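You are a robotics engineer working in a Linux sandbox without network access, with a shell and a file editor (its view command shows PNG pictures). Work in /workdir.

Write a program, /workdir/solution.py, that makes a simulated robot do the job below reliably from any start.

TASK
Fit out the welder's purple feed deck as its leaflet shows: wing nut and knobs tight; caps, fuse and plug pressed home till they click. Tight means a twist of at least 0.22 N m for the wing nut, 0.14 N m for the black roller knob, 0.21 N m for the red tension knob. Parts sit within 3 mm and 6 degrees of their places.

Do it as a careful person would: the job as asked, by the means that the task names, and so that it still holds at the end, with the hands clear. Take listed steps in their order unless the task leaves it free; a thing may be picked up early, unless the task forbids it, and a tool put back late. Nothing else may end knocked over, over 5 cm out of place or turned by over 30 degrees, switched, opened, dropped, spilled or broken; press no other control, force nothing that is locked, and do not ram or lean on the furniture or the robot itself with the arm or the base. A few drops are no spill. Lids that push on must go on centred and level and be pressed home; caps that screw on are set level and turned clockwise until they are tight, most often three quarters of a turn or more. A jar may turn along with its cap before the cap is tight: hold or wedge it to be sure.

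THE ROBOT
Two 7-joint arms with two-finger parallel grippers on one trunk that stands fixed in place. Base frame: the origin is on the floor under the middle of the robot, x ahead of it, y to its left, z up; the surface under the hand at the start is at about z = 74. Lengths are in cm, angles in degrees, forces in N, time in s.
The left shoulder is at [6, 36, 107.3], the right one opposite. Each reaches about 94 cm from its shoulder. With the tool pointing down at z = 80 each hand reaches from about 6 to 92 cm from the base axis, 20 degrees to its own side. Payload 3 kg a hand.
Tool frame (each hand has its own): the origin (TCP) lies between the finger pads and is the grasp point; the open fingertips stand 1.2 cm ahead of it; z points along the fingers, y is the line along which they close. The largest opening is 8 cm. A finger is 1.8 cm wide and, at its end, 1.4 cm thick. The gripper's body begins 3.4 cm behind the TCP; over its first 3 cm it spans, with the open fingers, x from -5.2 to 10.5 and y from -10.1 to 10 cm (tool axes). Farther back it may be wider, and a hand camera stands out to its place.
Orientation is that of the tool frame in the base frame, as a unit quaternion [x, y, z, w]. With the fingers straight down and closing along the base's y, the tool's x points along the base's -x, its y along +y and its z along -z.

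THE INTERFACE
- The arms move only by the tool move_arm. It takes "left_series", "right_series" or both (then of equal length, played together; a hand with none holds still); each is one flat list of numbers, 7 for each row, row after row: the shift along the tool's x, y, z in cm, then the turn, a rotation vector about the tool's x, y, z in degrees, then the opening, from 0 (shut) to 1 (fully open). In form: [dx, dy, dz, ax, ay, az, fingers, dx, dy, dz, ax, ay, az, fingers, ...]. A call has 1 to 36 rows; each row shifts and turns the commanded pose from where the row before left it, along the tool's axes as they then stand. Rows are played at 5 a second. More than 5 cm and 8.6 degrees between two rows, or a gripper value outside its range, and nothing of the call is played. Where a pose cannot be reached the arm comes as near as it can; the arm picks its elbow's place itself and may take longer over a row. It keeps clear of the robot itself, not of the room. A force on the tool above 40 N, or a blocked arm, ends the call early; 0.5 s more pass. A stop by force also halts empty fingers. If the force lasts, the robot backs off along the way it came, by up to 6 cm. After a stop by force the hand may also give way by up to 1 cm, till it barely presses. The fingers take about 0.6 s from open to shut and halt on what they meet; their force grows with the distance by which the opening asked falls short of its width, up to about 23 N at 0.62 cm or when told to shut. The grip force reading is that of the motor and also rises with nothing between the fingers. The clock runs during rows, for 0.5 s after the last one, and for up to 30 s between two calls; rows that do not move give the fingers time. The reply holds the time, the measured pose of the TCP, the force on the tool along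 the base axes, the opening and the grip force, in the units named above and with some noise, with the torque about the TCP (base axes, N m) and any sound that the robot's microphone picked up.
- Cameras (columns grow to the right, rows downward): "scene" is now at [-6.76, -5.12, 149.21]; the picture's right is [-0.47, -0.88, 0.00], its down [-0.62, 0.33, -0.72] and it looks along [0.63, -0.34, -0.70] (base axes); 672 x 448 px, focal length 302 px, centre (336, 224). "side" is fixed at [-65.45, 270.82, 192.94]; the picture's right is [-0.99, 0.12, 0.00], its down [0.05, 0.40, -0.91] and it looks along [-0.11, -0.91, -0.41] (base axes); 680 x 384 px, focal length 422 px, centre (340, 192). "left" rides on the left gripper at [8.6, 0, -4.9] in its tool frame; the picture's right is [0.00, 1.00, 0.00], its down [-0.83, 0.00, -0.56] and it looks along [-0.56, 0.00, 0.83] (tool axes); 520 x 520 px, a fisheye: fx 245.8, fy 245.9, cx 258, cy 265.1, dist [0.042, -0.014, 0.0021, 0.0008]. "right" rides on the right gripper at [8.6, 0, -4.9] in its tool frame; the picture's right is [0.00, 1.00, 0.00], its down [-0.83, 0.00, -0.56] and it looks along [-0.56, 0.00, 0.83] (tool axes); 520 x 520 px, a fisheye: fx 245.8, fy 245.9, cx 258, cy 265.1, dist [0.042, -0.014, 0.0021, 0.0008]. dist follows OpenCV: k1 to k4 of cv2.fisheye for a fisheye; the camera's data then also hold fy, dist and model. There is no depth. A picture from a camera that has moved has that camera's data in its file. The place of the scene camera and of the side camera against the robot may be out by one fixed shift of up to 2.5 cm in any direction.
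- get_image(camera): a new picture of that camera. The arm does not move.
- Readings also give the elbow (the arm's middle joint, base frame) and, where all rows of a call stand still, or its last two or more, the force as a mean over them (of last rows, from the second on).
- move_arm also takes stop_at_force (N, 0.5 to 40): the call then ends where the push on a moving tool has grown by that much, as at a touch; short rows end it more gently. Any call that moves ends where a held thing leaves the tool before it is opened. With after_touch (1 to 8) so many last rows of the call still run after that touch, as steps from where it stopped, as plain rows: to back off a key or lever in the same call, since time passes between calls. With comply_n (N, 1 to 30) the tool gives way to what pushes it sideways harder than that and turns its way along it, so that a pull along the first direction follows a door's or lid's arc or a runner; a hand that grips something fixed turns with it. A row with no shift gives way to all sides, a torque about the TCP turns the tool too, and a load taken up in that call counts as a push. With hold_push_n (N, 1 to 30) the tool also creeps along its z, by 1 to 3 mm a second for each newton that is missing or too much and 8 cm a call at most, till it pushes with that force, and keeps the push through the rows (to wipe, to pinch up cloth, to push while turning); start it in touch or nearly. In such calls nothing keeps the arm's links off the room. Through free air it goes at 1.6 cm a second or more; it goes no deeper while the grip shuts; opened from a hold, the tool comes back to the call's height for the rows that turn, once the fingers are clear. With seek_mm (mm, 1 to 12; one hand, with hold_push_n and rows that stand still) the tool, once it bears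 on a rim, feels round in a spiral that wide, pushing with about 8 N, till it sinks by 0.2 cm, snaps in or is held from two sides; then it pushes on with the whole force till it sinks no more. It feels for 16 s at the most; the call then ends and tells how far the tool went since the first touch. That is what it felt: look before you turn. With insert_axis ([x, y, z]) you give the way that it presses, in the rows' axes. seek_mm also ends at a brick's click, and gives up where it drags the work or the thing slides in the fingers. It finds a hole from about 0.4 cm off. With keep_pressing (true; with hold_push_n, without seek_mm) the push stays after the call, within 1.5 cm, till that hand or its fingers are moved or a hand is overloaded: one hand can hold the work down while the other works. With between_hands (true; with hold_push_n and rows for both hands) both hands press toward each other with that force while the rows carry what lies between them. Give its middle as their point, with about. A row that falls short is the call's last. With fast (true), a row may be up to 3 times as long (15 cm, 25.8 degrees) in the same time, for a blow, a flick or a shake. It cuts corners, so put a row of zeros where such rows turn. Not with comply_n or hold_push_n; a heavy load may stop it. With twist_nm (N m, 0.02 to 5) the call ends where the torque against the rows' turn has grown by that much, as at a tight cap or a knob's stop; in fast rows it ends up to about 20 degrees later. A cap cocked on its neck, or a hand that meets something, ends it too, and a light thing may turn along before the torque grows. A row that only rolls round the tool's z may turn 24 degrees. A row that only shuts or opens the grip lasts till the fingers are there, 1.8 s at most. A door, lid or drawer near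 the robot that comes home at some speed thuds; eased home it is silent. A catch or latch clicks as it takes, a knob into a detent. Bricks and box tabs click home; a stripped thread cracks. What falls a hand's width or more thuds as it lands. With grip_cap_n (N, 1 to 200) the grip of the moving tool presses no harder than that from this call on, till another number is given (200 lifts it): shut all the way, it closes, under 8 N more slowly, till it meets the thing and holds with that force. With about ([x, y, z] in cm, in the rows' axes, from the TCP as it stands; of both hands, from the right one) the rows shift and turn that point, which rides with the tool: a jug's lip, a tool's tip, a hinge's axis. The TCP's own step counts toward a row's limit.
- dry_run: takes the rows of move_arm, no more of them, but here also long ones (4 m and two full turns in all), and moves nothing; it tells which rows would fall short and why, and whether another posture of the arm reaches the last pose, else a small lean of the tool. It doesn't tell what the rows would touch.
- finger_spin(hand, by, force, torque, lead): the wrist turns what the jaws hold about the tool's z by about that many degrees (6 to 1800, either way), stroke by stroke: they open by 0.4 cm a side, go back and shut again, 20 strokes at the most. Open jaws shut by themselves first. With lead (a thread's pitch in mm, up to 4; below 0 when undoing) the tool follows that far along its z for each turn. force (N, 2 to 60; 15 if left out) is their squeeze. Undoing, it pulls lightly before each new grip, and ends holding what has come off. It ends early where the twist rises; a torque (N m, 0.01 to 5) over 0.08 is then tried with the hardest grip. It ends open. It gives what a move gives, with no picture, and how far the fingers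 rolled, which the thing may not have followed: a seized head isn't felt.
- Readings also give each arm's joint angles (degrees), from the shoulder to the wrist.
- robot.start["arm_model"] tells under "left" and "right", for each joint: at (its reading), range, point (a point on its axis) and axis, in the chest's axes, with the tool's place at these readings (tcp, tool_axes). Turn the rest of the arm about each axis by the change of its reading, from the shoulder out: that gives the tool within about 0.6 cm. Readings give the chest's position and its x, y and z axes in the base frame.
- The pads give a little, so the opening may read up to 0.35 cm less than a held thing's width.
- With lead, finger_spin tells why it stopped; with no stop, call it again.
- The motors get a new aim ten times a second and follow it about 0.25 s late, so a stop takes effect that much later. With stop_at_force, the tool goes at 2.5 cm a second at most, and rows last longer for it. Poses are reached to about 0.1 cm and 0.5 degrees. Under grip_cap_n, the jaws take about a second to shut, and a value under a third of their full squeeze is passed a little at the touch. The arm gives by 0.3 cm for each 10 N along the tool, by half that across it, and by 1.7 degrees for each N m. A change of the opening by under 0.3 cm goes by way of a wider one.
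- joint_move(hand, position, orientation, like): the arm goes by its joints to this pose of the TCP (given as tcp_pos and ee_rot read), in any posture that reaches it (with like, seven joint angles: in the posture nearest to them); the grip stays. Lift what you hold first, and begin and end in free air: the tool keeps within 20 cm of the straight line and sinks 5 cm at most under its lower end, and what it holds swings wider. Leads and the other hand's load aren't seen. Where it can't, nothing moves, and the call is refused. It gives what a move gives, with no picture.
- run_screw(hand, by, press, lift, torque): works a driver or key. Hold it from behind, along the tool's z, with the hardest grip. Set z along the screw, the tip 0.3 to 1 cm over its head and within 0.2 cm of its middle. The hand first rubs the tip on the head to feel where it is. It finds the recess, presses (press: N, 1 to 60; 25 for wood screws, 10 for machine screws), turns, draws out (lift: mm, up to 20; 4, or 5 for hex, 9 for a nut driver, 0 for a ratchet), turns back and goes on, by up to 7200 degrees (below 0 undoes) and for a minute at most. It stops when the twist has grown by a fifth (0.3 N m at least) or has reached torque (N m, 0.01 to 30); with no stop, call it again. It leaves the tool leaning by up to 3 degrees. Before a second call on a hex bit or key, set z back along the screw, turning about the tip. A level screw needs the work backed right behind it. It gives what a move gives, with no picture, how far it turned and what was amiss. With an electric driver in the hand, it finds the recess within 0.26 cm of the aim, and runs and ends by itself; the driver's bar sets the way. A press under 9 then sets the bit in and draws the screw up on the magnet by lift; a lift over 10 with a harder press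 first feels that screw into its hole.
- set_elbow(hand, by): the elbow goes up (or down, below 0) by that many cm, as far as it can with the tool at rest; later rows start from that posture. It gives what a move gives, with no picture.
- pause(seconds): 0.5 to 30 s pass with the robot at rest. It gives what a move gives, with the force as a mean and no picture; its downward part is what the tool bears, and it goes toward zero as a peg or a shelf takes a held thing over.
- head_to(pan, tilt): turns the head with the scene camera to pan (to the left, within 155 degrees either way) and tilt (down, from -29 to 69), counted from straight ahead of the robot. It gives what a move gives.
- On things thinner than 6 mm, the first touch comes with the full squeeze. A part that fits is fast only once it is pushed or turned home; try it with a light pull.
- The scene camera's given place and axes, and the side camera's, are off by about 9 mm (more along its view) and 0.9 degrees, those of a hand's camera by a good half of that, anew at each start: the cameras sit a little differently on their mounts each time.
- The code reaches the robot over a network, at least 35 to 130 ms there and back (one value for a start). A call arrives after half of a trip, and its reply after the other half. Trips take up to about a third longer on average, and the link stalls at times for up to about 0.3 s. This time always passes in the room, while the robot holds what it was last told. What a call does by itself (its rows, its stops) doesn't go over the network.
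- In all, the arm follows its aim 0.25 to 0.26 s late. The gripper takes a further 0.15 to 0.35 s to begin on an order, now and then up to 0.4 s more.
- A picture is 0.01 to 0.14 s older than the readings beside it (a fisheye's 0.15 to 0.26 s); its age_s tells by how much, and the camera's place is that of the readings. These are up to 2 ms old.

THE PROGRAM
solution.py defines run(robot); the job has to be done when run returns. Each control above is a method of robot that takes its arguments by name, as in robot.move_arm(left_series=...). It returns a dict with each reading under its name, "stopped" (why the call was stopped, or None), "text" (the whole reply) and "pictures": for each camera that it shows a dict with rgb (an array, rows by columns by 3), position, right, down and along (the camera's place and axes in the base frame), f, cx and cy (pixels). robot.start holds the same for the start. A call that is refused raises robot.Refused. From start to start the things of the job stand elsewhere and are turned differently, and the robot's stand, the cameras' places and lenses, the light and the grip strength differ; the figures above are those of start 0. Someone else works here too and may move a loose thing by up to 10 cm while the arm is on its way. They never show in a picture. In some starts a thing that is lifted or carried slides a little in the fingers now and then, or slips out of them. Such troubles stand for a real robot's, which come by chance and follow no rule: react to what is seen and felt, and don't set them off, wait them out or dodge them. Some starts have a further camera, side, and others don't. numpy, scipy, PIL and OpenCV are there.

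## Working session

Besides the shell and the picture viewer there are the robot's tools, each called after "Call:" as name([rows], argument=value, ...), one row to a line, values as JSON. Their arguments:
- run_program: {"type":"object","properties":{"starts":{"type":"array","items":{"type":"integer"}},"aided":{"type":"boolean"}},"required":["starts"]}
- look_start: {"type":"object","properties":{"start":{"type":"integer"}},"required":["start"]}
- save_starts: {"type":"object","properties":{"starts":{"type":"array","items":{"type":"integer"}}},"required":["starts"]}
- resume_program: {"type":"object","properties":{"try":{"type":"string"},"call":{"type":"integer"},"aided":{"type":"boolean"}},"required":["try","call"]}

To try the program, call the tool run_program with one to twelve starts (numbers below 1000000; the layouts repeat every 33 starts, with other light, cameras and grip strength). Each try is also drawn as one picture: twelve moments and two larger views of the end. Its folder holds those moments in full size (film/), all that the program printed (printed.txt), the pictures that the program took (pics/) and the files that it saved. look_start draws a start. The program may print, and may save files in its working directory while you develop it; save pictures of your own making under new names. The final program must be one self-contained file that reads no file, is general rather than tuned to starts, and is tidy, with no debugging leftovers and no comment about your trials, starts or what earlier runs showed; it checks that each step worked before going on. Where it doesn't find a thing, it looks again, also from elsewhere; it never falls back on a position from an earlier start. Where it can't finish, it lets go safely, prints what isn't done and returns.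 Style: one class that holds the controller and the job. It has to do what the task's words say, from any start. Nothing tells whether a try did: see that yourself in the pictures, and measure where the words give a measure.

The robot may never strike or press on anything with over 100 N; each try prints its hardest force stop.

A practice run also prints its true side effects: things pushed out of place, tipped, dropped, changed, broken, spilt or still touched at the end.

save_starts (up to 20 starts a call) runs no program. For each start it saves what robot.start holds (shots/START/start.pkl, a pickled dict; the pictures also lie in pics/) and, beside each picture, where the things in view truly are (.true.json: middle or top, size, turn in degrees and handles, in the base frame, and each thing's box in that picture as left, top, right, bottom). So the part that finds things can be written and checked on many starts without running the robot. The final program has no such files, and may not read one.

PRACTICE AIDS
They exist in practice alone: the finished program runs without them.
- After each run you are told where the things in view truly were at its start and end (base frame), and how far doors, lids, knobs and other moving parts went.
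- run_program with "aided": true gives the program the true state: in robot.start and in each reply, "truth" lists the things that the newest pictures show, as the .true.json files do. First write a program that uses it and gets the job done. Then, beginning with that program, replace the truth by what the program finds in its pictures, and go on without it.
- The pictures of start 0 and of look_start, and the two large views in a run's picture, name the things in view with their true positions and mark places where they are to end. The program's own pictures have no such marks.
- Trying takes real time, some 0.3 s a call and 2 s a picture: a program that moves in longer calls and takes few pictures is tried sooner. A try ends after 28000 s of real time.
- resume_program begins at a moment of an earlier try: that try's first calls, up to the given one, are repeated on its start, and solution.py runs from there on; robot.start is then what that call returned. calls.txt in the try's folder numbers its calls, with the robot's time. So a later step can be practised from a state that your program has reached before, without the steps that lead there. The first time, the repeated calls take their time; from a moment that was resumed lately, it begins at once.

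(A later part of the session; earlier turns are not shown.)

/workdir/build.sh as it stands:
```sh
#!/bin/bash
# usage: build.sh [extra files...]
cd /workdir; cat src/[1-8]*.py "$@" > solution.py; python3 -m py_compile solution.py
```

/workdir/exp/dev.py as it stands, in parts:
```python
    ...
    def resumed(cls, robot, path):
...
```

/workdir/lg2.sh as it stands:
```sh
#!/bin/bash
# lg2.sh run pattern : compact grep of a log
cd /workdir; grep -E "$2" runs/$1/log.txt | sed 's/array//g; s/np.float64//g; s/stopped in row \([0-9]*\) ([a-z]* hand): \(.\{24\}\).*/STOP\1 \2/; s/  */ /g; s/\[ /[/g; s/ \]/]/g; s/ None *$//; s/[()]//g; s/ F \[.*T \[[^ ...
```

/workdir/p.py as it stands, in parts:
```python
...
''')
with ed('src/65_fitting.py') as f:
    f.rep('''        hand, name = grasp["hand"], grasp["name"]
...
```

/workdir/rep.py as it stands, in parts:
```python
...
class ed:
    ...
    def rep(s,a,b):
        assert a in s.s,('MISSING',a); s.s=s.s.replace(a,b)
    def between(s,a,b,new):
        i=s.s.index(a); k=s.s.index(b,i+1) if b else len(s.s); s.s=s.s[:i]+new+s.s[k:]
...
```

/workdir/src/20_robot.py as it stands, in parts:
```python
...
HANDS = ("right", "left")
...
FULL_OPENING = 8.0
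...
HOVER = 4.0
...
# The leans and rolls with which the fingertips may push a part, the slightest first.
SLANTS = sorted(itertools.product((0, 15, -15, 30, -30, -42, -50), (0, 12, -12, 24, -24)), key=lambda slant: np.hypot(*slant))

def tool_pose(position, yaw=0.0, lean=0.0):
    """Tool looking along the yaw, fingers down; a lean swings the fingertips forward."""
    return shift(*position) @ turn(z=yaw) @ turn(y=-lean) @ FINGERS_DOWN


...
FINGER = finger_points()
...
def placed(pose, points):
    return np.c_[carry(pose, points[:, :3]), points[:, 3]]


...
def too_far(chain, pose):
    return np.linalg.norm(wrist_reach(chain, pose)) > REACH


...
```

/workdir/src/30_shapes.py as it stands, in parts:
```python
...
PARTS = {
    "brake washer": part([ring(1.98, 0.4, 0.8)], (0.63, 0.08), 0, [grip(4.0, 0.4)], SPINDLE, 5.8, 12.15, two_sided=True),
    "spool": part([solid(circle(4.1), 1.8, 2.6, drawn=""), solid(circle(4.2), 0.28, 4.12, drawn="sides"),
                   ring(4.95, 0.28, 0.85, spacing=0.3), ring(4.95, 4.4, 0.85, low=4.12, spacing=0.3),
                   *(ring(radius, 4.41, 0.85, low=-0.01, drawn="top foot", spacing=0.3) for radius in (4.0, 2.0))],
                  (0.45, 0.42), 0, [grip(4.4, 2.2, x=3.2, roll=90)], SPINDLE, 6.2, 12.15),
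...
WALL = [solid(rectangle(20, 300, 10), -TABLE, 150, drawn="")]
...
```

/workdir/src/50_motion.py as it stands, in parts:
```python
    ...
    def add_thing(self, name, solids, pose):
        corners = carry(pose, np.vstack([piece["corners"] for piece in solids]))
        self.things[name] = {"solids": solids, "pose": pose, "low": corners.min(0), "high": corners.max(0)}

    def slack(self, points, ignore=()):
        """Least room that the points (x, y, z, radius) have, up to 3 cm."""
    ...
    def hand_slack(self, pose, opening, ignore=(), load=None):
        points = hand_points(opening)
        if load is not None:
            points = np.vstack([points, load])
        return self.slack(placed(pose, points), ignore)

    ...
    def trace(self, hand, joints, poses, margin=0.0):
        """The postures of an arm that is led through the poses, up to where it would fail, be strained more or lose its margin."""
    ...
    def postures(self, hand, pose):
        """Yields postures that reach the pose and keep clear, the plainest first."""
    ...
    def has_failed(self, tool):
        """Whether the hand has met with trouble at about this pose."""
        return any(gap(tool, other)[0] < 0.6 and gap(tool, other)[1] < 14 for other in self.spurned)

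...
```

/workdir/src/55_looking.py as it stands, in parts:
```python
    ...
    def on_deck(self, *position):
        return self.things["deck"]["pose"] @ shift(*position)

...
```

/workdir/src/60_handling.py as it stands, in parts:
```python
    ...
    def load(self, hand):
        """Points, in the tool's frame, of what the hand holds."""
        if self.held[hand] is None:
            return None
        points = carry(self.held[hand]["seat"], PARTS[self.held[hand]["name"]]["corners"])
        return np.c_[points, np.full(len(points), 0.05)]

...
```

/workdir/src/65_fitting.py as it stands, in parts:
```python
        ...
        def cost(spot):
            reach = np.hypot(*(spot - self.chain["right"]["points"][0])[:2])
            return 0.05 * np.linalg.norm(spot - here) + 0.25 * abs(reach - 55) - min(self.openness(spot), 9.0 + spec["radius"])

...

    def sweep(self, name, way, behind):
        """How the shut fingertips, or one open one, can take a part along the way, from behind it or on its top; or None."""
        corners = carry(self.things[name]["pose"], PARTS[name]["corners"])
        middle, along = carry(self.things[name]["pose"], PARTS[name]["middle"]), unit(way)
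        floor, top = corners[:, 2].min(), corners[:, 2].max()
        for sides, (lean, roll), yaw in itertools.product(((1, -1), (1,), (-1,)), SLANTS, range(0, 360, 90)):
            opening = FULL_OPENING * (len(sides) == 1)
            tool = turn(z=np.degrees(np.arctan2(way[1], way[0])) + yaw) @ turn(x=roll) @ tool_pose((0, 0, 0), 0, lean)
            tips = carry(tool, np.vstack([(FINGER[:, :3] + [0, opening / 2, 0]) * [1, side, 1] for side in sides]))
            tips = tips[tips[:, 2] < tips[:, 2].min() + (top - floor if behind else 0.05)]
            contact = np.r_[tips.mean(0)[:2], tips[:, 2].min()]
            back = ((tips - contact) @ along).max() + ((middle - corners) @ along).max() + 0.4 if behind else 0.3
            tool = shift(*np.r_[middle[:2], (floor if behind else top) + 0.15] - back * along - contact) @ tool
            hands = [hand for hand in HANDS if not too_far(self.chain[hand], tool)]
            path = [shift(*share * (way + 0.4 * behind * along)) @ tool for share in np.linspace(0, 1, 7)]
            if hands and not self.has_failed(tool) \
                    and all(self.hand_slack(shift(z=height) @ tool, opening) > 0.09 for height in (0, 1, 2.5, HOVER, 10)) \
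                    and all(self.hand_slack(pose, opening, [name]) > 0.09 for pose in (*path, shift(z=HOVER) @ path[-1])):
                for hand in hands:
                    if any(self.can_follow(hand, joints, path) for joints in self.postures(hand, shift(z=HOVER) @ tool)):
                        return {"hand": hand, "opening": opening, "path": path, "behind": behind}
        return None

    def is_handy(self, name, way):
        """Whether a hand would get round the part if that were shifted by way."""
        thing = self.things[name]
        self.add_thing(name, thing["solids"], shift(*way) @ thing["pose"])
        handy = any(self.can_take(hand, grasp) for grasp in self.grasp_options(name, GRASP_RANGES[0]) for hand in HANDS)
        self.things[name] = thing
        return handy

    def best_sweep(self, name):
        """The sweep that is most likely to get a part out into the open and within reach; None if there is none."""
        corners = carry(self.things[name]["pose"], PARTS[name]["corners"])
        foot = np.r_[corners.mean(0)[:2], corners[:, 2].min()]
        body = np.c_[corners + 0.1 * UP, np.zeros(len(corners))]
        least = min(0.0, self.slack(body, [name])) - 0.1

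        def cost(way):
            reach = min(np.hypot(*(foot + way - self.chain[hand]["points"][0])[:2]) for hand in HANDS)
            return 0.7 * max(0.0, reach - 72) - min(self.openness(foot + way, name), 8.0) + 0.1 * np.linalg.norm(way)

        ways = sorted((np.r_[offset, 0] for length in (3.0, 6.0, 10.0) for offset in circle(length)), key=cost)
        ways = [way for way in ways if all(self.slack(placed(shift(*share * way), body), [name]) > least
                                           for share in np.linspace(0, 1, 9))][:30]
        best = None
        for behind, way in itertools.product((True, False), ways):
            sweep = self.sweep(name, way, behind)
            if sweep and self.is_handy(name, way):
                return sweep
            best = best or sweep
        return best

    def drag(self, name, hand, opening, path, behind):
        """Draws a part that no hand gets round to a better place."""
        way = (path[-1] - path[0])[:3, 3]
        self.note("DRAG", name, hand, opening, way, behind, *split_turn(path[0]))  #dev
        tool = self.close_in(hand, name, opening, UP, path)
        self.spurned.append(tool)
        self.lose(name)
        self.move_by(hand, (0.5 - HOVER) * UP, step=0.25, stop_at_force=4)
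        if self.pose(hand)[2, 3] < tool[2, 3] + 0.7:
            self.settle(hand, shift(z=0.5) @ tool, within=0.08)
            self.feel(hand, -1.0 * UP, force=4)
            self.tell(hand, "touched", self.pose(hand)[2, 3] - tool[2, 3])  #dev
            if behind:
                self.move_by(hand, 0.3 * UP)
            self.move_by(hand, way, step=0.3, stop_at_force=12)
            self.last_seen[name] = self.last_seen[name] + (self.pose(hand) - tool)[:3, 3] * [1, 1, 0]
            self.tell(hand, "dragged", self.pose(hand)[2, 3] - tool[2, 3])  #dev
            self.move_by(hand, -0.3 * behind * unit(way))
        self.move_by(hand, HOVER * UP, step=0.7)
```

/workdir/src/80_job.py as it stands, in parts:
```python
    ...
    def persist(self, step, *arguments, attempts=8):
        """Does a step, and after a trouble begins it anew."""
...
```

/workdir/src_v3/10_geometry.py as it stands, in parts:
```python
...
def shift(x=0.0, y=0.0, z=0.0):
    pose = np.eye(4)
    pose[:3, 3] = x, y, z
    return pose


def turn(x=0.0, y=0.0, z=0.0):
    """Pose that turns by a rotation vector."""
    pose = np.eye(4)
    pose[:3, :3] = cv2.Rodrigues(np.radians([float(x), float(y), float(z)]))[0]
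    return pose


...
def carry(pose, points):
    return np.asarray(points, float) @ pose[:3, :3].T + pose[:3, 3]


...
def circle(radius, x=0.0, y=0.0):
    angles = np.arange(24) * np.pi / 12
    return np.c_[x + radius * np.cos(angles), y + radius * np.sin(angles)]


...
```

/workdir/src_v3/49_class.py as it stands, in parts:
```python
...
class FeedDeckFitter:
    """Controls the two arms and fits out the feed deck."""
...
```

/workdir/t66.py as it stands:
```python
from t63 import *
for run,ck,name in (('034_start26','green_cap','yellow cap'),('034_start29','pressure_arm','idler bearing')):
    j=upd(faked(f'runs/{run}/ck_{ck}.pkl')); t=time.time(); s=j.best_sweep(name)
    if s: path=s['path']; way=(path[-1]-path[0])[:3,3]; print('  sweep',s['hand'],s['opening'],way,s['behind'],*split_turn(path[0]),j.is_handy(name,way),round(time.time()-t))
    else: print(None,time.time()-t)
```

```bash
cd /workdir; cat > e.py <<'EOF'
from rep import *
with ed('src/20_robot.py') as f:
    f.rep('(0, 15, -15, 30, -30, -42, -50)','(0, 15, -15, 30, -30, -36, -42)')
with ed('src/65_fitting.py') as f:
    f.between('    def sweep(self, name, way, behind):','    def is_handy(','''    def sweep(self, name, along, length, behind):
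        """How the shut fingertips, or one open one, can take a part farthest along a way, from behind it or on its top; or None."""
        corners = carry(self.things[name]["pose"], PARTS[name]["corners"])
        middle = carry(self.things[name]["pose"], PARTS[name]["middle"])
        floor, top, best = corners[:, 2].min(), corners[:, 2].max(), None
        for sides, (lean, roll), yaw in itertools.product(((1, -1), (1,), (-1,)), SLANTS, range(0, 360, 90)):
            opening = FULL_OPENING * (len(sides) == 1)
            tool = turn(z=np.degrees(np.arctan2(along[1], along[0])) + yaw) @ turn(x=roll) @ tool_pose((0, 0, 0), 0, lean)
            tips = carry(tool, np.vstack([(FINGER[:, :3] + [0, opening / 2, 0]) * [1, side, 1] for side in sides]))
            tips = tips[tips[:, 2] < tips[:, 2].min() + (top - floor if behind else 0.05)]
            contact = np.r_[tips.mean(0)[:2], tips[:, 2].min()]
            back = ((tips - contact) @ along).max() + ((middle - corners) @ along).max() + 0.4 if behind else 0.3
            tool = shift(*np.r_[middle[:2], (floor if behind else top) + 0.15] - back * along - contact) @ tool
            hands = [hand for hand in HANDS if not too_far(self.chain[hand], tool)]
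            if not hands or self.has_failed(tool) \\
                    or any(self.hand_slack(shift(z=height) @ tool, opening) < 0.09 for height in (0, 1, 2.5, HOVER, 10)):
                continue
            path = list(itertools.takewhile(
                lambda pose: all(self.hand_slack(shift(z=height) @ pose, opening, [name]) > 0.09 for height in (0, HOVER)),
                (shift(*step * along) @ tool for step in range(length + 1))))
            for hand in hands:
                for joints in itertools.islice(self.postures(hand, shift(z=HOVER) @ tool), 2):
                    steps = len(self.trace(hand, joints, path)) - 1
                    if steps > (len(best["path"]) if best else 2):
                        best = {"hand": hand, "opening": opening, "path": path[:steps], "behind": behind}
            if best and len(best["path"]) > length:
                break
        return best

''')
    f.between('        ways = sorted((np.r_[offset, 0]','    def drag(','''        ways, best = [], None
        for along in np.c_[circle(1.0), np.zeros(24)]:
            free = itertools.takewhile(lambda length: self.slack(placed(shift(*length * along), body), [name]) > least, range(1, 11))
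            ways += sorted(((cost(length * along), length, along) for length in free if length > 2), key=lambda way: way[0])[:1]
        for behind, (_, length, along) in itertools.product((True, False), sorted(ways, key=lambda way: way[0])[:12]):
            sweep = self.sweep(name, along, length, behind)
            if sweep and self.is_handy(name, (sweep["path"][-1] - sweep["path"][0])[:3, 3]):
                return sweep
            best = best or sweep
        return best

''')
EOF
python3 e.py && ./build.sh exp/quiet.py exp/dev.py exp/r6.py; python3 t66.py
```

```text
  sweep right 8.0 [-2.  0.  0.] False [ -0. -42.   0.] 180.0 False 4
  sweep right 8.0 [-1.04 -3.86  0.  ] False [ 0. -0.  0.] 165.0 True 12
```

```bash
cd /workdir; cat > exp/r9.py <<'EOF'


def run(robot):
    import glob, pickle
    def near(p):
        s = pickle.load(open(p, "rb"))[2]
        return abs(s["time"] - robot.start["time"]) / 100 + sum(np.abs(s[h + "_tcp_pos"] - np.array(robot.start[h + "_tcp_pos"])).sum() for h in HANDS)
    p = min([p for line in open("/workdir/resume.txt") for p in glob.glob("/workdir/runs/" + line.split()[0])], key=near); print(p, near(p))
    j = FeedDeckFitter.resumed(robot, p); j.state = robot.start
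    if "wall" in j.things: j.things["side wall"] = j.things.pop("wall"); j.add_thing("back wall", WALL, j.on_deck(45.4))
    todo = [n for n in PARTS if n not in j.mounted]; j.mounted += todo[COUNT:] * 0
    try:
        for name in todo[:COUNT]: j.persist(j.fit, name, attempts=5)
    except Failure as e: print("FAILED", e)


COUNT = 1
EOF
printf '034_start26/ck_green_cap.pkl\n034_start29/ck_pressure_arm.pkl\n034_start31/ck_pressure_arm.pkl\n' > resume.txt; head -4 exp/quiet.py > /dev/null; cat > exp/nospy.py <<'EOF'

    def spy(self, hand, name):
        pass
EOF
./build.sh exp/quiet.py exp/dev.py exp/r9.py
```

```text
(no output)
```

Call:
resume_program(try="034_start26", call=674, aided=true)

```text
start 26: the program ran to its end; ended at 1374 s after 161 calls; force stops 0; side effects: none; picture: runs/035_start26/film.png
truly, at the start (base frame, cm): brake washer middle [52.8, 8.2, 75.5], turned -87.0 degrees; blue wire spool middle [59.3, 4.5, 79.5], turned -90.0 degrees; spool washer middle [53.2, 1.0, 75.5], turned -90.0 degrees; spool collar middle [75.0, 2.2, 74.7], turned -65.0 degrees; drive roller middle [38.5, -20.2, 74.6], turned -9.0 degrees; inlet guide middle [61.2, -55.0, 75.6], turned 65.0 degrees; outlet guide middle [72.1, -38.0, 75.6], turned -6.0 degrees; pressure arm middle [56.6, -43.3, 75.3], turned -51.0 degrees; idler bearing middle [46.7, -22.8, 74.4], turned -137.0 degrees; wing nut middle [74.5, -16.9, 75.2], turned -175.0 degrees; black roller knob middle [88.7, -45.9, 74.9], turned -170.0 degrees; yellow bearing cap middle [93.7, -44.1, 74.6], turned 163.0 degrees; green pivot cap middle [77.1, -45.8, 74.6], turned -85.0 degrees; red tension knob middle [36.2, -32.3, 75.3], turned -69.0 degrees; orange fuse middle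 [68.5, -51.1, 75.3], turned 49.0 degrees; polarity plug middle [45.3, -35.1, 75.8], turned -88.0 degrees
truly, at the end (base frame, cm): blue wire spool middle [60.2, -12.7, 82.4], turned 2.0 degrees; spool washer middle [60.2, -12.8, 84.8], turned -135.0 degrees; spool collar middle [60.2, -12.8, 85.7], turned -50.0 degrees; drive roller middle [58.5, -28.5, 80.6], turned 1.0 degrees; inlet guide middle [60.0, -24.6, 79.6], turned -90.0 degrees; outlet guide middle [60.0, -32.4, 79.6], turned 90.0 degrees; pressure arm middle [61.9, -28.5, 80.5], turned -90.0 degrees; wing nut middle [60.2, -12.8, 87.6], turned -18.0 degrees; black roller knob middle [58.5, -28.5, 82.1], turned -122.0 degrees; green pivot cap middle [62.5, -23.5, 81.0], turned -99.0 degrees; red tension knob middle [36.2, -32.3, 75.3], turned -69.0 degrees; orange fuse middle [68.5, -51.1, 75.3], turned 49.0 degrees; polarity plug middle [45.3, -35.1, 75.8], turned -88.0 degrees; stop pin middle [52.7, 20.6, 76.9], turned -90.0 degrees; stop pin middle [57.9, 20.6, 76.9], turned -90.0 degrees; stop pin middle [52.7, 25.8, 76.9], turned -90.0 degrees
/workdir/runs/034_start26/ck_green_cap.pkl 0.04100000000000179
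FAILED the yellow cap is not to be found
```

Call:
resume_program(try="034_start29", call=559, aided=true)

```text
start 29: the program ran to its end; ended at 1126 s after 90 calls; force stops 0; side effects: none; picture: runs/036_start29/film.png
truly, at the start (base frame, cm): brake washer middle [63.2, 13.5, 75.5], turned -90.0 degrees; blue wire spool middle [69.3, 9.5, 79.5], turned -90.0 degrees; spool washer middle [63.2, 6.0, 75.5], turned -90.0 degrees; spool collar middle [50.6, -1.9, 74.7], turned 57.0 degrees; drive roller middle [82.8, -24.7, 74.6], turned 38.0 degrees; inlet guide middle [77.9, -37.9, 75.6], turned -60.0 degrees; outlet guide middle [80.4, -43.9, 75.6], turned 77.0 degrees; pressure arm middle [49.0, -37.5, 75.3], turned 85.0 degrees; idler bearing middle [83.3, -7.5, 74.4], turned -179.0 degrees; wing nut middle [82.8, 0.3, 75.2], turned 41.0 degrees; black roller knob middle [76.6, -51.9, 74.9], turned 41.0 degrees; yellow bearing cap middle [83.2, -18.0, 74.6], turned 170.0 degrees; green pivot cap middle [68.5, -45.0, 74.6], turned 174.0 degrees; red tension knob middle [58.2, -36.1, 75.3], turned -31.0 degrees; orange fuse middle [71.1, -49.6, 75.3], turned -74.0 degrees; polarity plug middle [74.9, -42.9, 75.8], turned -40.0 degrees
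truly, at the end (base frame, cm): brake washer middle [70.2, -7.8, 80.0], turned 90.0 degrees; blue wire spool middle [70.2, -7.8, 82.4], turned 3.0 degrees; spool washer middle [70.2, -7.8, 84.8], turned -15.0 degrees; spool collar middle [70.2, -7.8, 85.7], turned 71.0 degrees; drive roller middle [68.5, -23.5, 80.6], turned 90.0 degrees; inlet guide middle [70.0, -19.5, 79.6], turned 90.0 degrees; outlet guide middle [70.0, -27.4, 79.6], turned 90.0 degrees; pressure arm middle [71.9, -23.5, 80.5], turned -90.0 degrees; idler bearing middle [71.2, -23.5, 80.6], turned 143.0 degrees; wing nut middle [70.2, -7.8, 87.6], turned -17.0 degrees; black roller knob middle [68.5, -23.5, 82.1], turned -123.0 degrees; yellow bearing cap middle [83.2, -18.0, 74.6], turned 170.0 degrees; green pivot cap middle [68.5, -45.0, 74.6], turned 174.0 degrees; red tension knob middle [58.2, -36.1, 75.3], turned -31.0 degrees; orange fuse middle [71.1, -49.6, 75.3], turned -74.0 degrees; polarity plug middle [74.9, -42.9, 75.8], turned -40.0 degrees
/workdir/runs/034_start29/ck_pressure_arm.pkl 0.03100000000000847
```

Call:
resume_program(try="034_start31", call=514, aided=true)

```text
start 31: the program ran to its end; ended at 1041 s after 97 calls; force stops 0; side effects: none; picture: runs/037_start31/film.png
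truly, at the start (base frame, cm): brake washer middle [58.2, 8.5, 75.5], turned -90.0 degrees; blue wire spool middle [64.3, 4.5, 79.5], turned -90.0 degrees; spool washer middle [58.2, 1.0, 75.5], turned -90.0 degrees; spool collar middle [50.9, -22.4, 74.7], turned 66.0 degrees; drive roller middle [72.0, -40.9, 74.6], turned -157.0 degrees; inlet guide middle [42.6, -25.1, 75.6], turned -161.0 degrees; outlet guide middle [81.0, -48.3, 75.6], turned 176.0 degrees; pressure arm middle [58.8, -46.7, 75.3], turned 145.0 degrees; idler bearing middle [48.9, -58.3, 74.4], turned 12.0 degrees; wing nut middle [44.6, -14.7, 75.2], turned -91.0 degrees; black roller knob middle [78.1, -40.9, 74.9], turned 124.0 degrees; yellow bearing cap middle [50.7, -17.9, 74.6], turned -88.0 degrees; green pivot cap middle [77.6, -52.8, 74.6], turned 173.0 degrees; red tension knob middle [48.4, -49.9, 75.3], turned 121.0 degrees; orange fuse middle [66.5, -56.1, 75.3], turned -40.0 degrees; polarity plug middle [43.2, -42.4, 75.8], turned -39.0 degrees
truly, at the end (base frame, cm): blue wire spool middle [65.2, -12.7, 82.4], turned 3.0 degrees; spool washer middle [65.2, -12.8, 84.8], turned -15.0 degrees; spool collar middle [65.1, -12.8, 85.7], turned 82.0 degrees; drive roller middle [63.5, -28.4, 80.6], turned 180.0 degrees; inlet guide middle [65.0, -24.6, 79.6], turned -90.0 degrees; outlet guide middle [65.0, -32.4, 79.6], turned -90.0 degrees; pressure arm middle [67.0, -28.5, 80.5], turned -90.0 degrees; idler bearing middle [66.3, -28.5, 80.6], turned 58.0 degrees; wing nut middle [65.2, -12.8, 87.6], turned -18.0 degrees; black roller knob middle [63.5, -28.5, 82.1], turned -125.0 degrees; yellow bearing cap middle [50.7, -17.9, 74.6], turned -88.0 degrees; green pivot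 cap middle [77.6, -52.8, 74.6], turned 173.0 degrees; red tension knob middle [42.8, 6.0, 75.3], turned 166.0 degrees; orange fuse middle [66.5, -56.1, 75.3], turned -40.0 degrees; polarity plug middle [43.2, -42.4, 75.8], turned -39.0 degrees; feed deck middle [64.7, -21.0, 80.6], turned -90.0 degrees
/workdir/runs/034_start31/ck_pressure_arm.pkl 0.13099999999999923
Trying again: the right hand finds no way to the idler bearing.
Trying again: no hand gets round the idler bearing.
```

```bash
cd /workdir; for r in 035_start26 036_start29 037_start31; do echo == $r; W=200 ./lg2.sh $r "DRAG|TAKE|touched|dragged|SEARCH|TROUBLE|ASTRAY|DRIFT|refit|SET DOWN|DONE" | head -14; done; head -12 runs/035_start26/log.txt | cut -c1-150
```

```text
== 035_start26
[674] 1069.6 DRAG yellow cap right 8.00 [-2. 0. 0.] False [-0. -42. 0.] 180.00
[680] 1094.3 refit yellow cap [33.99 -23.07 -0.01] moved 0.06 yaw -0.08 share 0.74 miss [-0. , 0.01, -0.04], 0
[692] 1109.7 touched -0.13 | at [34.16 -27.75 2.78] yaw -179.75 w 8.00 0.00 STOP8 the force on the tool ch
[693] 1111.8 dragged -0.06 | at [32.13 -27.81 2.85] yaw -179.75 w 8.00 0.10
[704] 1129.1 SEARCH yellow cap [31.92 -23.15 0.99] 19 0.69 0, [0. , 0. , -0.04], 0 [32.89, -22.96, -0.01], 163.0, 0
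[704] 1129.1 SEARCH yellow cap [32.85 -23. 0.63] 13 0.00 False [32.89, -22.96, -0.01], 163.0, 0
[713] 1144.8 SEARCH yellow cap [17.96 -28.03 0.99] 19 0.84 0, [0. , 0.02, -0.04], 0 [32.89, -22.96, -0.01], 163.0, 0
[713] 1144.8 SEARCH yellow cap [32.85 -23.03 0.63] 13 0.00 False [32.89, -22.96, -0.01], 163.0, 0
[720] 1154.4 SEARCH yellow cap [17.99 -8.03 0.99] 19 0.69 0, [0.11, -0.03, -0.04], 0 [32.89, -22.96, -0.01], 163.0, 0
[720] 1154.4 SEARCH yellow cap [32.74 -22.97 0.63] 13 0.00 False [32.89, -22.96, -0.01], 163.0, 0
[741] 1188.5 SEARCH yellow cap [-0.04 -28. 0.99] 19 0.00 False [32.89, -22.96, -0.01], 163.0, 0
[749] 1200.1 SEARCH yellow cap [-0.01 -8. 6.2] 19 0.00 False [32.89, -22.96, -0.01], 163.0, 0
[757] 1214.5 SEARCH yellow cap [18.01 9.97 0.99] 19 0.00 False [32.89, -22.96, -0.01], 163.0, 0
[763] 1221.3 SEARCH yellow cap [0.01 10. 11.6] 19 0.00 False [32.89, -22.96, -0.01], 163.0, 0
== 036_start29
[559] 942.0 DRAG idler bearing right 8.00 [-1.04 -3.86 0.] False [0. -0. 0.] 165.00
[563] 976.7 refit idler bearing [13.55 8.59 -0.] moved 0.07 yaw 0.01 share 0.88 miss [0.02, -0.11, 0.], 0
[568] 985.2 touched -0.13 | at [12.46 4.4 2.02] yaw 164.94 w 7.99 0.10 STOP8 the force on the tool ch
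[569] 988.7 dragged -0.05 | at [11.52 0.43 2.1] yaw 164.94 w 7.99 0.10
[582] 1012.1 SEARCH idler bearing [12.66 4.68 1.] 19 0.94 0, [-0.05, -0.02, 0.], 0 [13.38, 8.08, -0.], -179.0, 0
[592] 1030.3 SEARCH idler bearing [13.43 8.1 0.4] 13 0.83 0, [-0.07, -0.04, -0.], 0 [13.38, 8.08, -0.], -179.0, 0
[592] 1030.3 TAKE idler bearing right lean 10 yaw 37.51 opening 3.60 turns False
[598] 1055.2 refit idler bearing [13.47 8.11 -0.] moved 0.02 yaw 0.01 share 0.85 miss [-0.09, -0.04, -0.], 0
[606] 1065.9 SET DOWN idler bearing tilt 0.00
[621] 1087.3 SEARCH idler bearing [-21.96 15.02 1.] 19 0.96 0, [-0.03, -0.04, -0.], 0 [-22.02, 14.98, -0.], 143.0, 0
[621] 1087.3 TAKE idler bearing right lean 0 yaw 0.01 opening 3.60 turns False
[625] 1093.4 refit idler bearing [-21.95 15. -0.] moved 0.04 yaw 0.01 share 0.89 miss [-0.07, -0.03, 0.], 0
[649] 1125.4 DONE idler bearing -0.00 0.55 [-0.12, -0.02, -0.], 0
== 037_start31
[514] 823.6 TAKE red knob right lean 0 yaw -44.98 opening 4.00 turns False
[520] 854.0 refit red knob [-16.36 -28.93 -0.] moved 0.04 yaw 0.02 share 0.92 miss [0.03, 0.03, 0.], 0
[527] 863.4 SET DOWN red knob tilt 0.00
[543] 889.9 SEARCH red knob [-21.98 27. 1.] 19 0.79 0, [0.01, -0.01, 0.], 0 [-21.91, 27. , -0.], 166.0, 0
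[543] 889.9 TAKE idler bearing right lean 35 yaw -89.98 opening 3.00 turns False
[547] 906.1 TROUBLE the right hand finds no way to the idler bearing
[547] 906.1 TROUBLE no hand gets round the idler bearing
[553] 948.0 DRIFT 6 6 [68.9 24.4 -82. 149. -30.3 22.7 107.] [66.68 19.75 -80.79 148.16 -38.75 25.43 112.72]
[555] 948.8 SEARCH idler bearing [-15.84 -37.34 1.] 19 0.74 0, [0.02, 0.05, 0.], 0 [-15.83, -37.3 , -0.], 12.0, 0
[555] 948.8 TAKE idler bearing right lean 35 yaw -89.98 opening 3.00 turns False
[560] 966.3 refit idler bearing [-15.84 -37.38 -0.] moved 0.03 yaw 0.02 share 0.62 miss [0.01, 0.07, 0.], 0
[570] 978.5 SET DOWN idler bearing tilt 0.00
[586] 1002.9 SEARCH idler bearing [-22.03 15.02 1.] 19 0.92 0, [0.04, -0.03, 0.], 0 [-22.01, 15. , -0.], 57.0, 0
[586] 1002.9 TAKE idler bearing right lean 0 yaw 0.02 opening 3.60 turns False
[674] 1069.6 DRAG yellow cap right 8.00 [-2.  0.  0.] False [ -0. -42.   0.] 180.00
[680] 1094.3 picture 0 right [ 94.06 -48.95  81.17] yaw 180.00 tip 42.09
[680] 1094.3 refit yellow cap [ 33.99 -23.07  -0.01] moved 0.06 yaw -0.08 share 0.74 miss (array([-0.  ,  0.01, -0.04]), 0)
[692] 1109.7 touched -0.13 | at [ 34.16 -27.75   2.78] yaw -179.75 F [0.2 0.8 1.2] T [-0.01 -0.06  0.  ] w 8.00 0.00 stopped in row 8 (right hand): th
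[693] 1111.8 dragged -0.06 | at [ 32.13 -27.81   2.85] yaw -179.75 F [ 0.  -0.1  1.6] T [ 0.07 -0.02 -0.02] w 8.00 0.10 None 
[695] 1114.5 CHECKPOINT lost yellow cap695
[698] 1117.9 picture 1 right [ 81.36 -44.35  86.09] yaw -179.88 tip 24.24
[704] 1129.1 picture 2 right [ 84.18 -44.12  88.17] yaw -0.13 tip 48.16
[704] 1129.1 SEARCH yellow cap [ 31.92 -23.15   0.99] 19 0.69 (0, (array([ 0.  ,  0.  , -0.04]), 0)) (array([ 32.89, -22.96,  -0.01]), 163.0, 0)
[704] 1129.1 SEARCH yellow cap [ 32.85 -23.     0.63] 13 0.00 False (array([ 32.89, -22.96,  -0.01]), 163.0, 0)
[709] 1138.5 picture 3 right [ 77.64 -41.51  88.11] yaw 90.00 tip 12.02
[713] 1144.8 picture 4 right [ 76.36 -48.37  89.92] yaw -29.86 tip 23.83
```

```bash
cd /workdir; ls; wc -l src/*.py; cat final.sh build.sh; cat src/57_searching.py
```

```text
__pycache__
ba.py
base0.py
build.sh
cases.py
data
deck.pkl
dev.py
e.py
elbow_all.pkl
exp
exp_head.py
fake.py
final.sh
geo.py
keep.sh
kin0.py
lg.sh
lg2.sh
lib.py
mont.py
off.py
offj.py
p.py
pics
rep.py
resume.txt
runs
runs_006_start1.npy
s58.py
shots
show.sh
shp.py
solution.py
src
src_v1
src_v2
src_v3
start0
sum51.py
t1.py
t10.py
t11.py
t12.py
t13.py
t14.py
t15.py
t16.py
t17.py
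t18.py
t19.py
t2.py
t20.py
t21.py
t22.py
t23.py
t24.py
t25.py
t26.py
t27.py
t28.py
t29.py
t3.py
t30.py
t31.py
t32.py
t33.py
t34.py
t35.py
t36.py
t37.py
t38.py
t39.py
t4.py
t40.py
t41.py
t42.py
t43.py
t44.py
t45.py
t46.py
t47.py
t48.py
t49.py
t5.py
t50.py
t51.py
t52.py
t53.py
t54.py
t55.py
t56.py
t57.py
t58.py
t59.py
t6.py
t60.py
t61.py
t62.py
t63.py
t64.py
t65.py
t66.py
t7.py
t8.py
t9.py
tab.py
v
   231 src/10_geometry.py
   181 src/20_robot.py
   140 src/30_shapes.py
   205 src/40_vision.py
   185 src/45_finding.py
    36 src/49_class.py
   326 src/50_motion.py
   134 src/55_looking.py
   181 src/57_searching.py
   137 src/60_handling.py
   227 src/65_fitting.py
   194 src/70_mounting.py
   102 src/80_job.py
  2279 total
#!/bin/bash
# final.sh [out]: the tidy program without development aids
cd /workdir; out=${1:-solution.py}
cat src/[1-8]*.py | grep -v '#dev$' | sed -E 's/^    (.*)  #dedent$/\1/; s/ as refusal:  #refused/:/' > $out
cat >> $out <<'EOT'


def run(robot):
    FeedDeckFitter(robot).run()
EOT
python3 -m py_compile $out
#!/bin/bash
# usage: build.sh [extra files...]
cd /workdir; cat src/[1-8]*.py "$@" > solution.py; python3 -m py_compile solution.py

    # ---- Finding the parts ----

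    def chart(self, views, centre, length, width):
        """A chart of the table round a point, with the level tops of the deck, the cradle and the fitted spool."""
        floors = [(DECK[index], self.on_deck()) for index in (0, 2, 3)]
        if "cradle" in self.things:
            floors += [(piece, self.things["cradle"]["pose"]) for piece in CRADLE[:2]]
        if "spool" in self.mounted:
            floors.append((PARTS["spool"]["solids"][3], self.on_deck() @ PARTS["spool"]["seat"]))
        centre = shift(*centre[:2], TABLE) @ turn(z=yaw_of(self.on_deck()))
        return make_chart(views, centre, length, width, floors, self.covers(centre[:3, 3], reach=length))

    def is_taken(self, spec, pose):
        """Whether a thing at this pose would be inside a known one, or off the table."""
        points = np.vstack([inner_points(spec["solids"][0], pose), carry(pose, [piece["middle"] for piece in spec["solids"]])])
        return self.slack(np.c_[points, np.zeros(len(points))], ["cradle", *self.vague()]) < -0.25 \
            or (inverse(self.on_deck()) @ pose)[0, 3] < TABLE_FRONT

    def sightings(self, chart, spec, places, wary=False, leaning=False):
        """Yields, for each place on the chart, the pose that a thing has if it is there, with its merit and a rank."""
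        for score, poses in sorted(places, key=lambda place: -place[0]):
            if all(self.is_taken(spec, pose) for pose in poses):
                continue
            middle = carry(poses[0], spec["middle"])
            covers = self.covers(middle)
            views = nearest_views([layer["view"] for layer in chart["layers"]], middle, covers)
            if leaning:
                pose, share = locate_leaning(spec, poses[0], views, covers)
            else:
                pose, share = locate(spec["solids"], poses, 1.6 if spec["radius"] > 4 else 0.8, views, covers)
            merit = share * min(1.0, hue_share(spec, pose, views, covers) / 0.55) * min(1.0, len(views) / 2)
            merit *= (not self.is_taken(spec, pose)) * (agreement(spec, pose, views, covers) if wary else 1.0)
            edges = sum(len(drawn_edges(view, spec["solids"], pose, covers)[0]) for view in views)
            self.note("   sight", (inverse(self.on_deck()) @ pose)[:3, 3], round(tilt_of(pose)), share, merit, score, edges, level=1)  #dev
            yield {"pose": pose, "merit": merit, "score": score, "rank": merit + 0.25 * score + 0.2 * np.log(edges + 1)}

    def sight(self, chart, spec, rests, count=16):
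        """The pose on the chart that a thing most likely has, and its merit."""
        best = None, 0.0
        places = [place for rest in rests for place in likely_places(chart, spec, rest)]
        for sighting in itertools.islice(self.sightings(chart, spec, places), count):
            if sighting["merit"] > best[1]:
                best = sighting["pose"], sighting["merit"]
            if best[1] > SURE:
                break
        return best

    def note_part(self, name, pose):
        """Notes where a part rests. Of the spool's two faces, the one toward the robot is to go up."""
        if name == "spool" and pose[0, 2] > 0.1:
            pose = pose @ shift(z=PARTS[name]["height"]) @ turn(y=180)
        self.add_thing(name, PARTS[name]["solids"], pose)

    def find_cradle(self, views):
        """Places the cradle in which the spool stands."""
        middle = carry(self.things["spool"]["pose"], PARTS["spool"]["middle"])
        axis, covers = self.things["spool"]["pose"][:3, 2], self.covers(middle)
        poses = [shift(*middle[:2], TABLE) @ turn(z=np.degrees(np.arctan2(axis[1], axis[0])) + side + yaw) @ shift(-2.9, 0.4)
                 for side in (0, 180) for yaw in (-3, 0, 3)]
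        pose, share = locate(CRADLE, poses, 1.4, nearest_views(views, middle + 5.5 * UP, covers, 8), covers)
        self.note("cradle", (inverse(self.on_deck()) @ pose)[:3, 3], yaw_of(pose) - yaw_of(self.on_deck()), share)  #dev
        if share > 0.4:
            self.add_thing("cradle", CRADLE, pose)

    def find_parts(self, views):
        """Places the parts that the pictures show, the plainest first, and notes all else as clutter."""
        chart = self.chart(views, self.on_deck(2, 5)[:3, 3], 80, 94)
        missing = sorted(PARTS, key=lambda name: (name != "spool", -PARTS[name]["radius"] - 9 * np.linalg.norm(PARTS[name]["hue"])))
        for least in (SURE, LIKELY):
            for name in list(missing):
                rest = resting_poses(PARTS[name])[name == "spool"]
                heights = [CRADLE[0]["high"]] if name == "spool" else [0.0, CRADLE[1]["high"]][:1 + ("washer" in name)]
                pose, merit = self.sight(chart, PARTS[name], [shift(z=height) @ rest for height in heights])
                self.note("FOUND", name, merit, pose is not None and self.true_miss(name, pose))  #dev
                if merit > least or merit > LIKELY and np.linalg.norm(PARTS[name]["hue"]) > 0.3:
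                    self.note_part(name, pose)
                    missing.remove(name)
                    if name == "spool":
                        self.find_cradle(views)
                elif pose is not None:
                    self.last_seen[name] = carry(pose, PARTS[name]["middle"])
        pose, merit = self.sight(chart, HOLDER, [np.eye(4)], count=4)
        self.note("holder", merit, pose is not None and (inverse(self.on_deck()) @ pose)[:3, 3])  #dev
        if merit > LIKELY:
            self.add_thing("holder", HOLDER["solids"], pose)
        del self.things["unseen"]
        chart = self.chart(views, self.on_deck(2, 5)[:3, 3], 80, 94)
        known = [(thing["solids"], thing["pose"]) for name, thing in self.things.items() if name != "table"]
        for number, block in enumerate(clutter(chart, known)):
            self.add_thing(f"clutter {number}", [block], chart["corner"])

    def look_round(self, point, distance, count):
        """Pictures of a point from several sides."""
        views = []
        for hand in sorted(HANDS, key=lambda hand: hand == ("left" if (inverse(self.on_deck()) @ [*point, 1])[1] < 20 else "right")):
            while len(views) < count:
                view = self.look_at(hand, point, distance, steep=65 if views else 85, unlike=views)
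                if view is None:
                    break
                views.append(view)
        return views

    def search(self, name):
        """Looks for a part where it was last seen and then all over the table, in any pose.
        If it is nowhere to be made out for sure, the best guess has to do."""
        self.checkpoint("lost " + name + str(self.robot.count))  #dev
        last, guess = self.last_seen.get(name, self.on_deck(-12)[:3, 3]), (None, 0.35)
        steps = [(self.search_round, last, 0), (self.search_post, (self.on_deck() @ PARTS[name]["seat"])[:3, 3], -2),
                 (self.search_plates, self.on_deck(-1.5, -7.5, 6)[:3, 3], 18),
                 *((self.search_round, self.on_deck(x, y)[:3, 3], 0) for x in (-22, 0, 18) for y in (-28, -8, 10, 28))]
        for step, spot, _ in sorted(steps, key=lambda step: np.hypot(*(step[1] - last)[:2]) + step[2]):
            guess = max(guess, step(name, spot), key=lambda sighting: sighting[1])
            self.laid.pop(name, None)
            if guess[1] > LIKELY:
                break
        if guess[0] is None:
            raise Failure(f"the {name} is not to be found")
        self.note_part(name, guess[0])

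    def best_sighting(self, name, views, place, size, everywhere=False):
        """The most likely pose of a part that lies anyhow within a square round the place; and its merit."""
        spec, rests = PARTS[name], resting_poses(PARTS[name])
        if name == "spool":
            rests.append(shift(z=CRADLE[0]["high"]) @ rests[1])
        chart, laid = self.chart(views, place, size, size), self.laid.get(name, np.zeros(3))
        places = [(score, [pose for pose in poses if pose[:3, 2] @ laid > -0.3])
                  for rest in rests for score, poses in likely_places(chart, spec, rest, everywhere)]
        found = list(itertools.islice(self.sightings(chart, spec, places, wary=True), None if everywhere else 20))
        best = max(found, key=lambda sighting: sighting["rank"], default={"pose": None, "merit": 0.0})
        if best["merit"] < 0.62:
            plainest = sorted(found, key=lambda sighting: -sighting["merit"] - sighting["score"])[:3]
            least = max(0.35 + 0.25 * (size < 20), best["merit"] + 0.12)
            for sighting in self.sightings(chart, spec, [(0, [seen["pose"]]) for seen in plainest], wary=True, leaning=True):
                if sighting["merit"] > max(least, best["merit"]):
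                    best = sighting
        return best["pose"], best["merit"]

    def search_round(self, name, spot, first=(19, 44, False)):
        """Looks for a part within a hand's length of a spot, and more closely at what may be it.
        Returns its pose and that pose's merit."""
        spec = PARTS[name]
        place = self.chart([], spot, 0, 0)["points"][0, 0] + UP
        for distance, size, everywhere in (first, (13, 14, False), (13, 14, False)):
            views = self.look_round(place, distance + spec["radius"], 2 + (size < 20))
            pose, merit = self.best_sighting(name, views, place, size, everywhere) if views else (None, 0.0)
            self.note("SEARCH", name, place - self.on_deck()[:3, 3], distance, merit, pose is not None and (round(tilt_of(pose)), self.true_miss(name, pose)), self.true(name))  #dev
            if merit < 0.25:
                break
            near, plain = np.linalg.norm(carry(pose, spec["middle"]) - place) < 3, tilt_of(pose) < 10 and merit > SURE
            if near and (size < 20 or plain) or everywhere and merit > LIKELY:
                return pose, merit
            place = carry(pose, spec["middle"])
        return None, 0.0

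    def search_plates(self, name, spot):
        """The same for the deck's black plates, against which a dark part shows by its edges alone."""
        return self.search_round(name, spot, first=(14, 14, True))

    def search_post(self, name, spot):
        """The same for the part's own post or socket."""
        spec, seat = PARTS[name], self.on_deck() @ PARTS[name]["seat"]
        views = self.look_round(spot + spec["height"] * UP, 13 + spec["radius"], 3)
        height, merit = self.height_on_post(name, seat, views)
        self.note("POST", name, height, merit, self.true(name))  #dev
        return shift(z=height) @ seat, merit * (merit > LIKELY)

    def above_seat(self, name):
        """How far above its seat a part is known to sit; infinite if it is not on its post."""
        seat = self.on_deck() @ PARTS[name]["seat"]
        off = carry(self.things[name]["pose"], PARTS[name]["middle"]) - carry(seat, PARTS[name]["middle"])
        return off[2] if np.hypot(*off[:2]) < 0.3 and off[2] > -0.2 else np.inf

    def height_on_post(self, name, seat, views):
        """How far above its seat the pictures show a part, and how well it fits there."""
        spec, covers = PARTS[name], self.covers(seat[:3, 3], but=(name,))
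        yaws = np.arange(0, spec["period"] or 1, 10) if spec["fixing"] == "screw" else [0]
        options = [(shift(z=height) @ seat @ turn(z=yaw)) for height in np.arange(0, spec["travel"] + 0.5, 0.1) for yaw in yaws]
        pose = max(options, key=lambda pose: edge_scores(spec["solids"], pose, np.zeros((1, 3)), views, covers)[0])
        pose, share = fit_edges(spec["solids"], pose, views, [0.04, 0.04, 0.04, 0, 0, 3], (3, 2, 1.5), covers)
        return pose[2, 3] - seat[2, 3], share * min(1.0, hue_share(spec, pose, views, covers) / 0.55)
```

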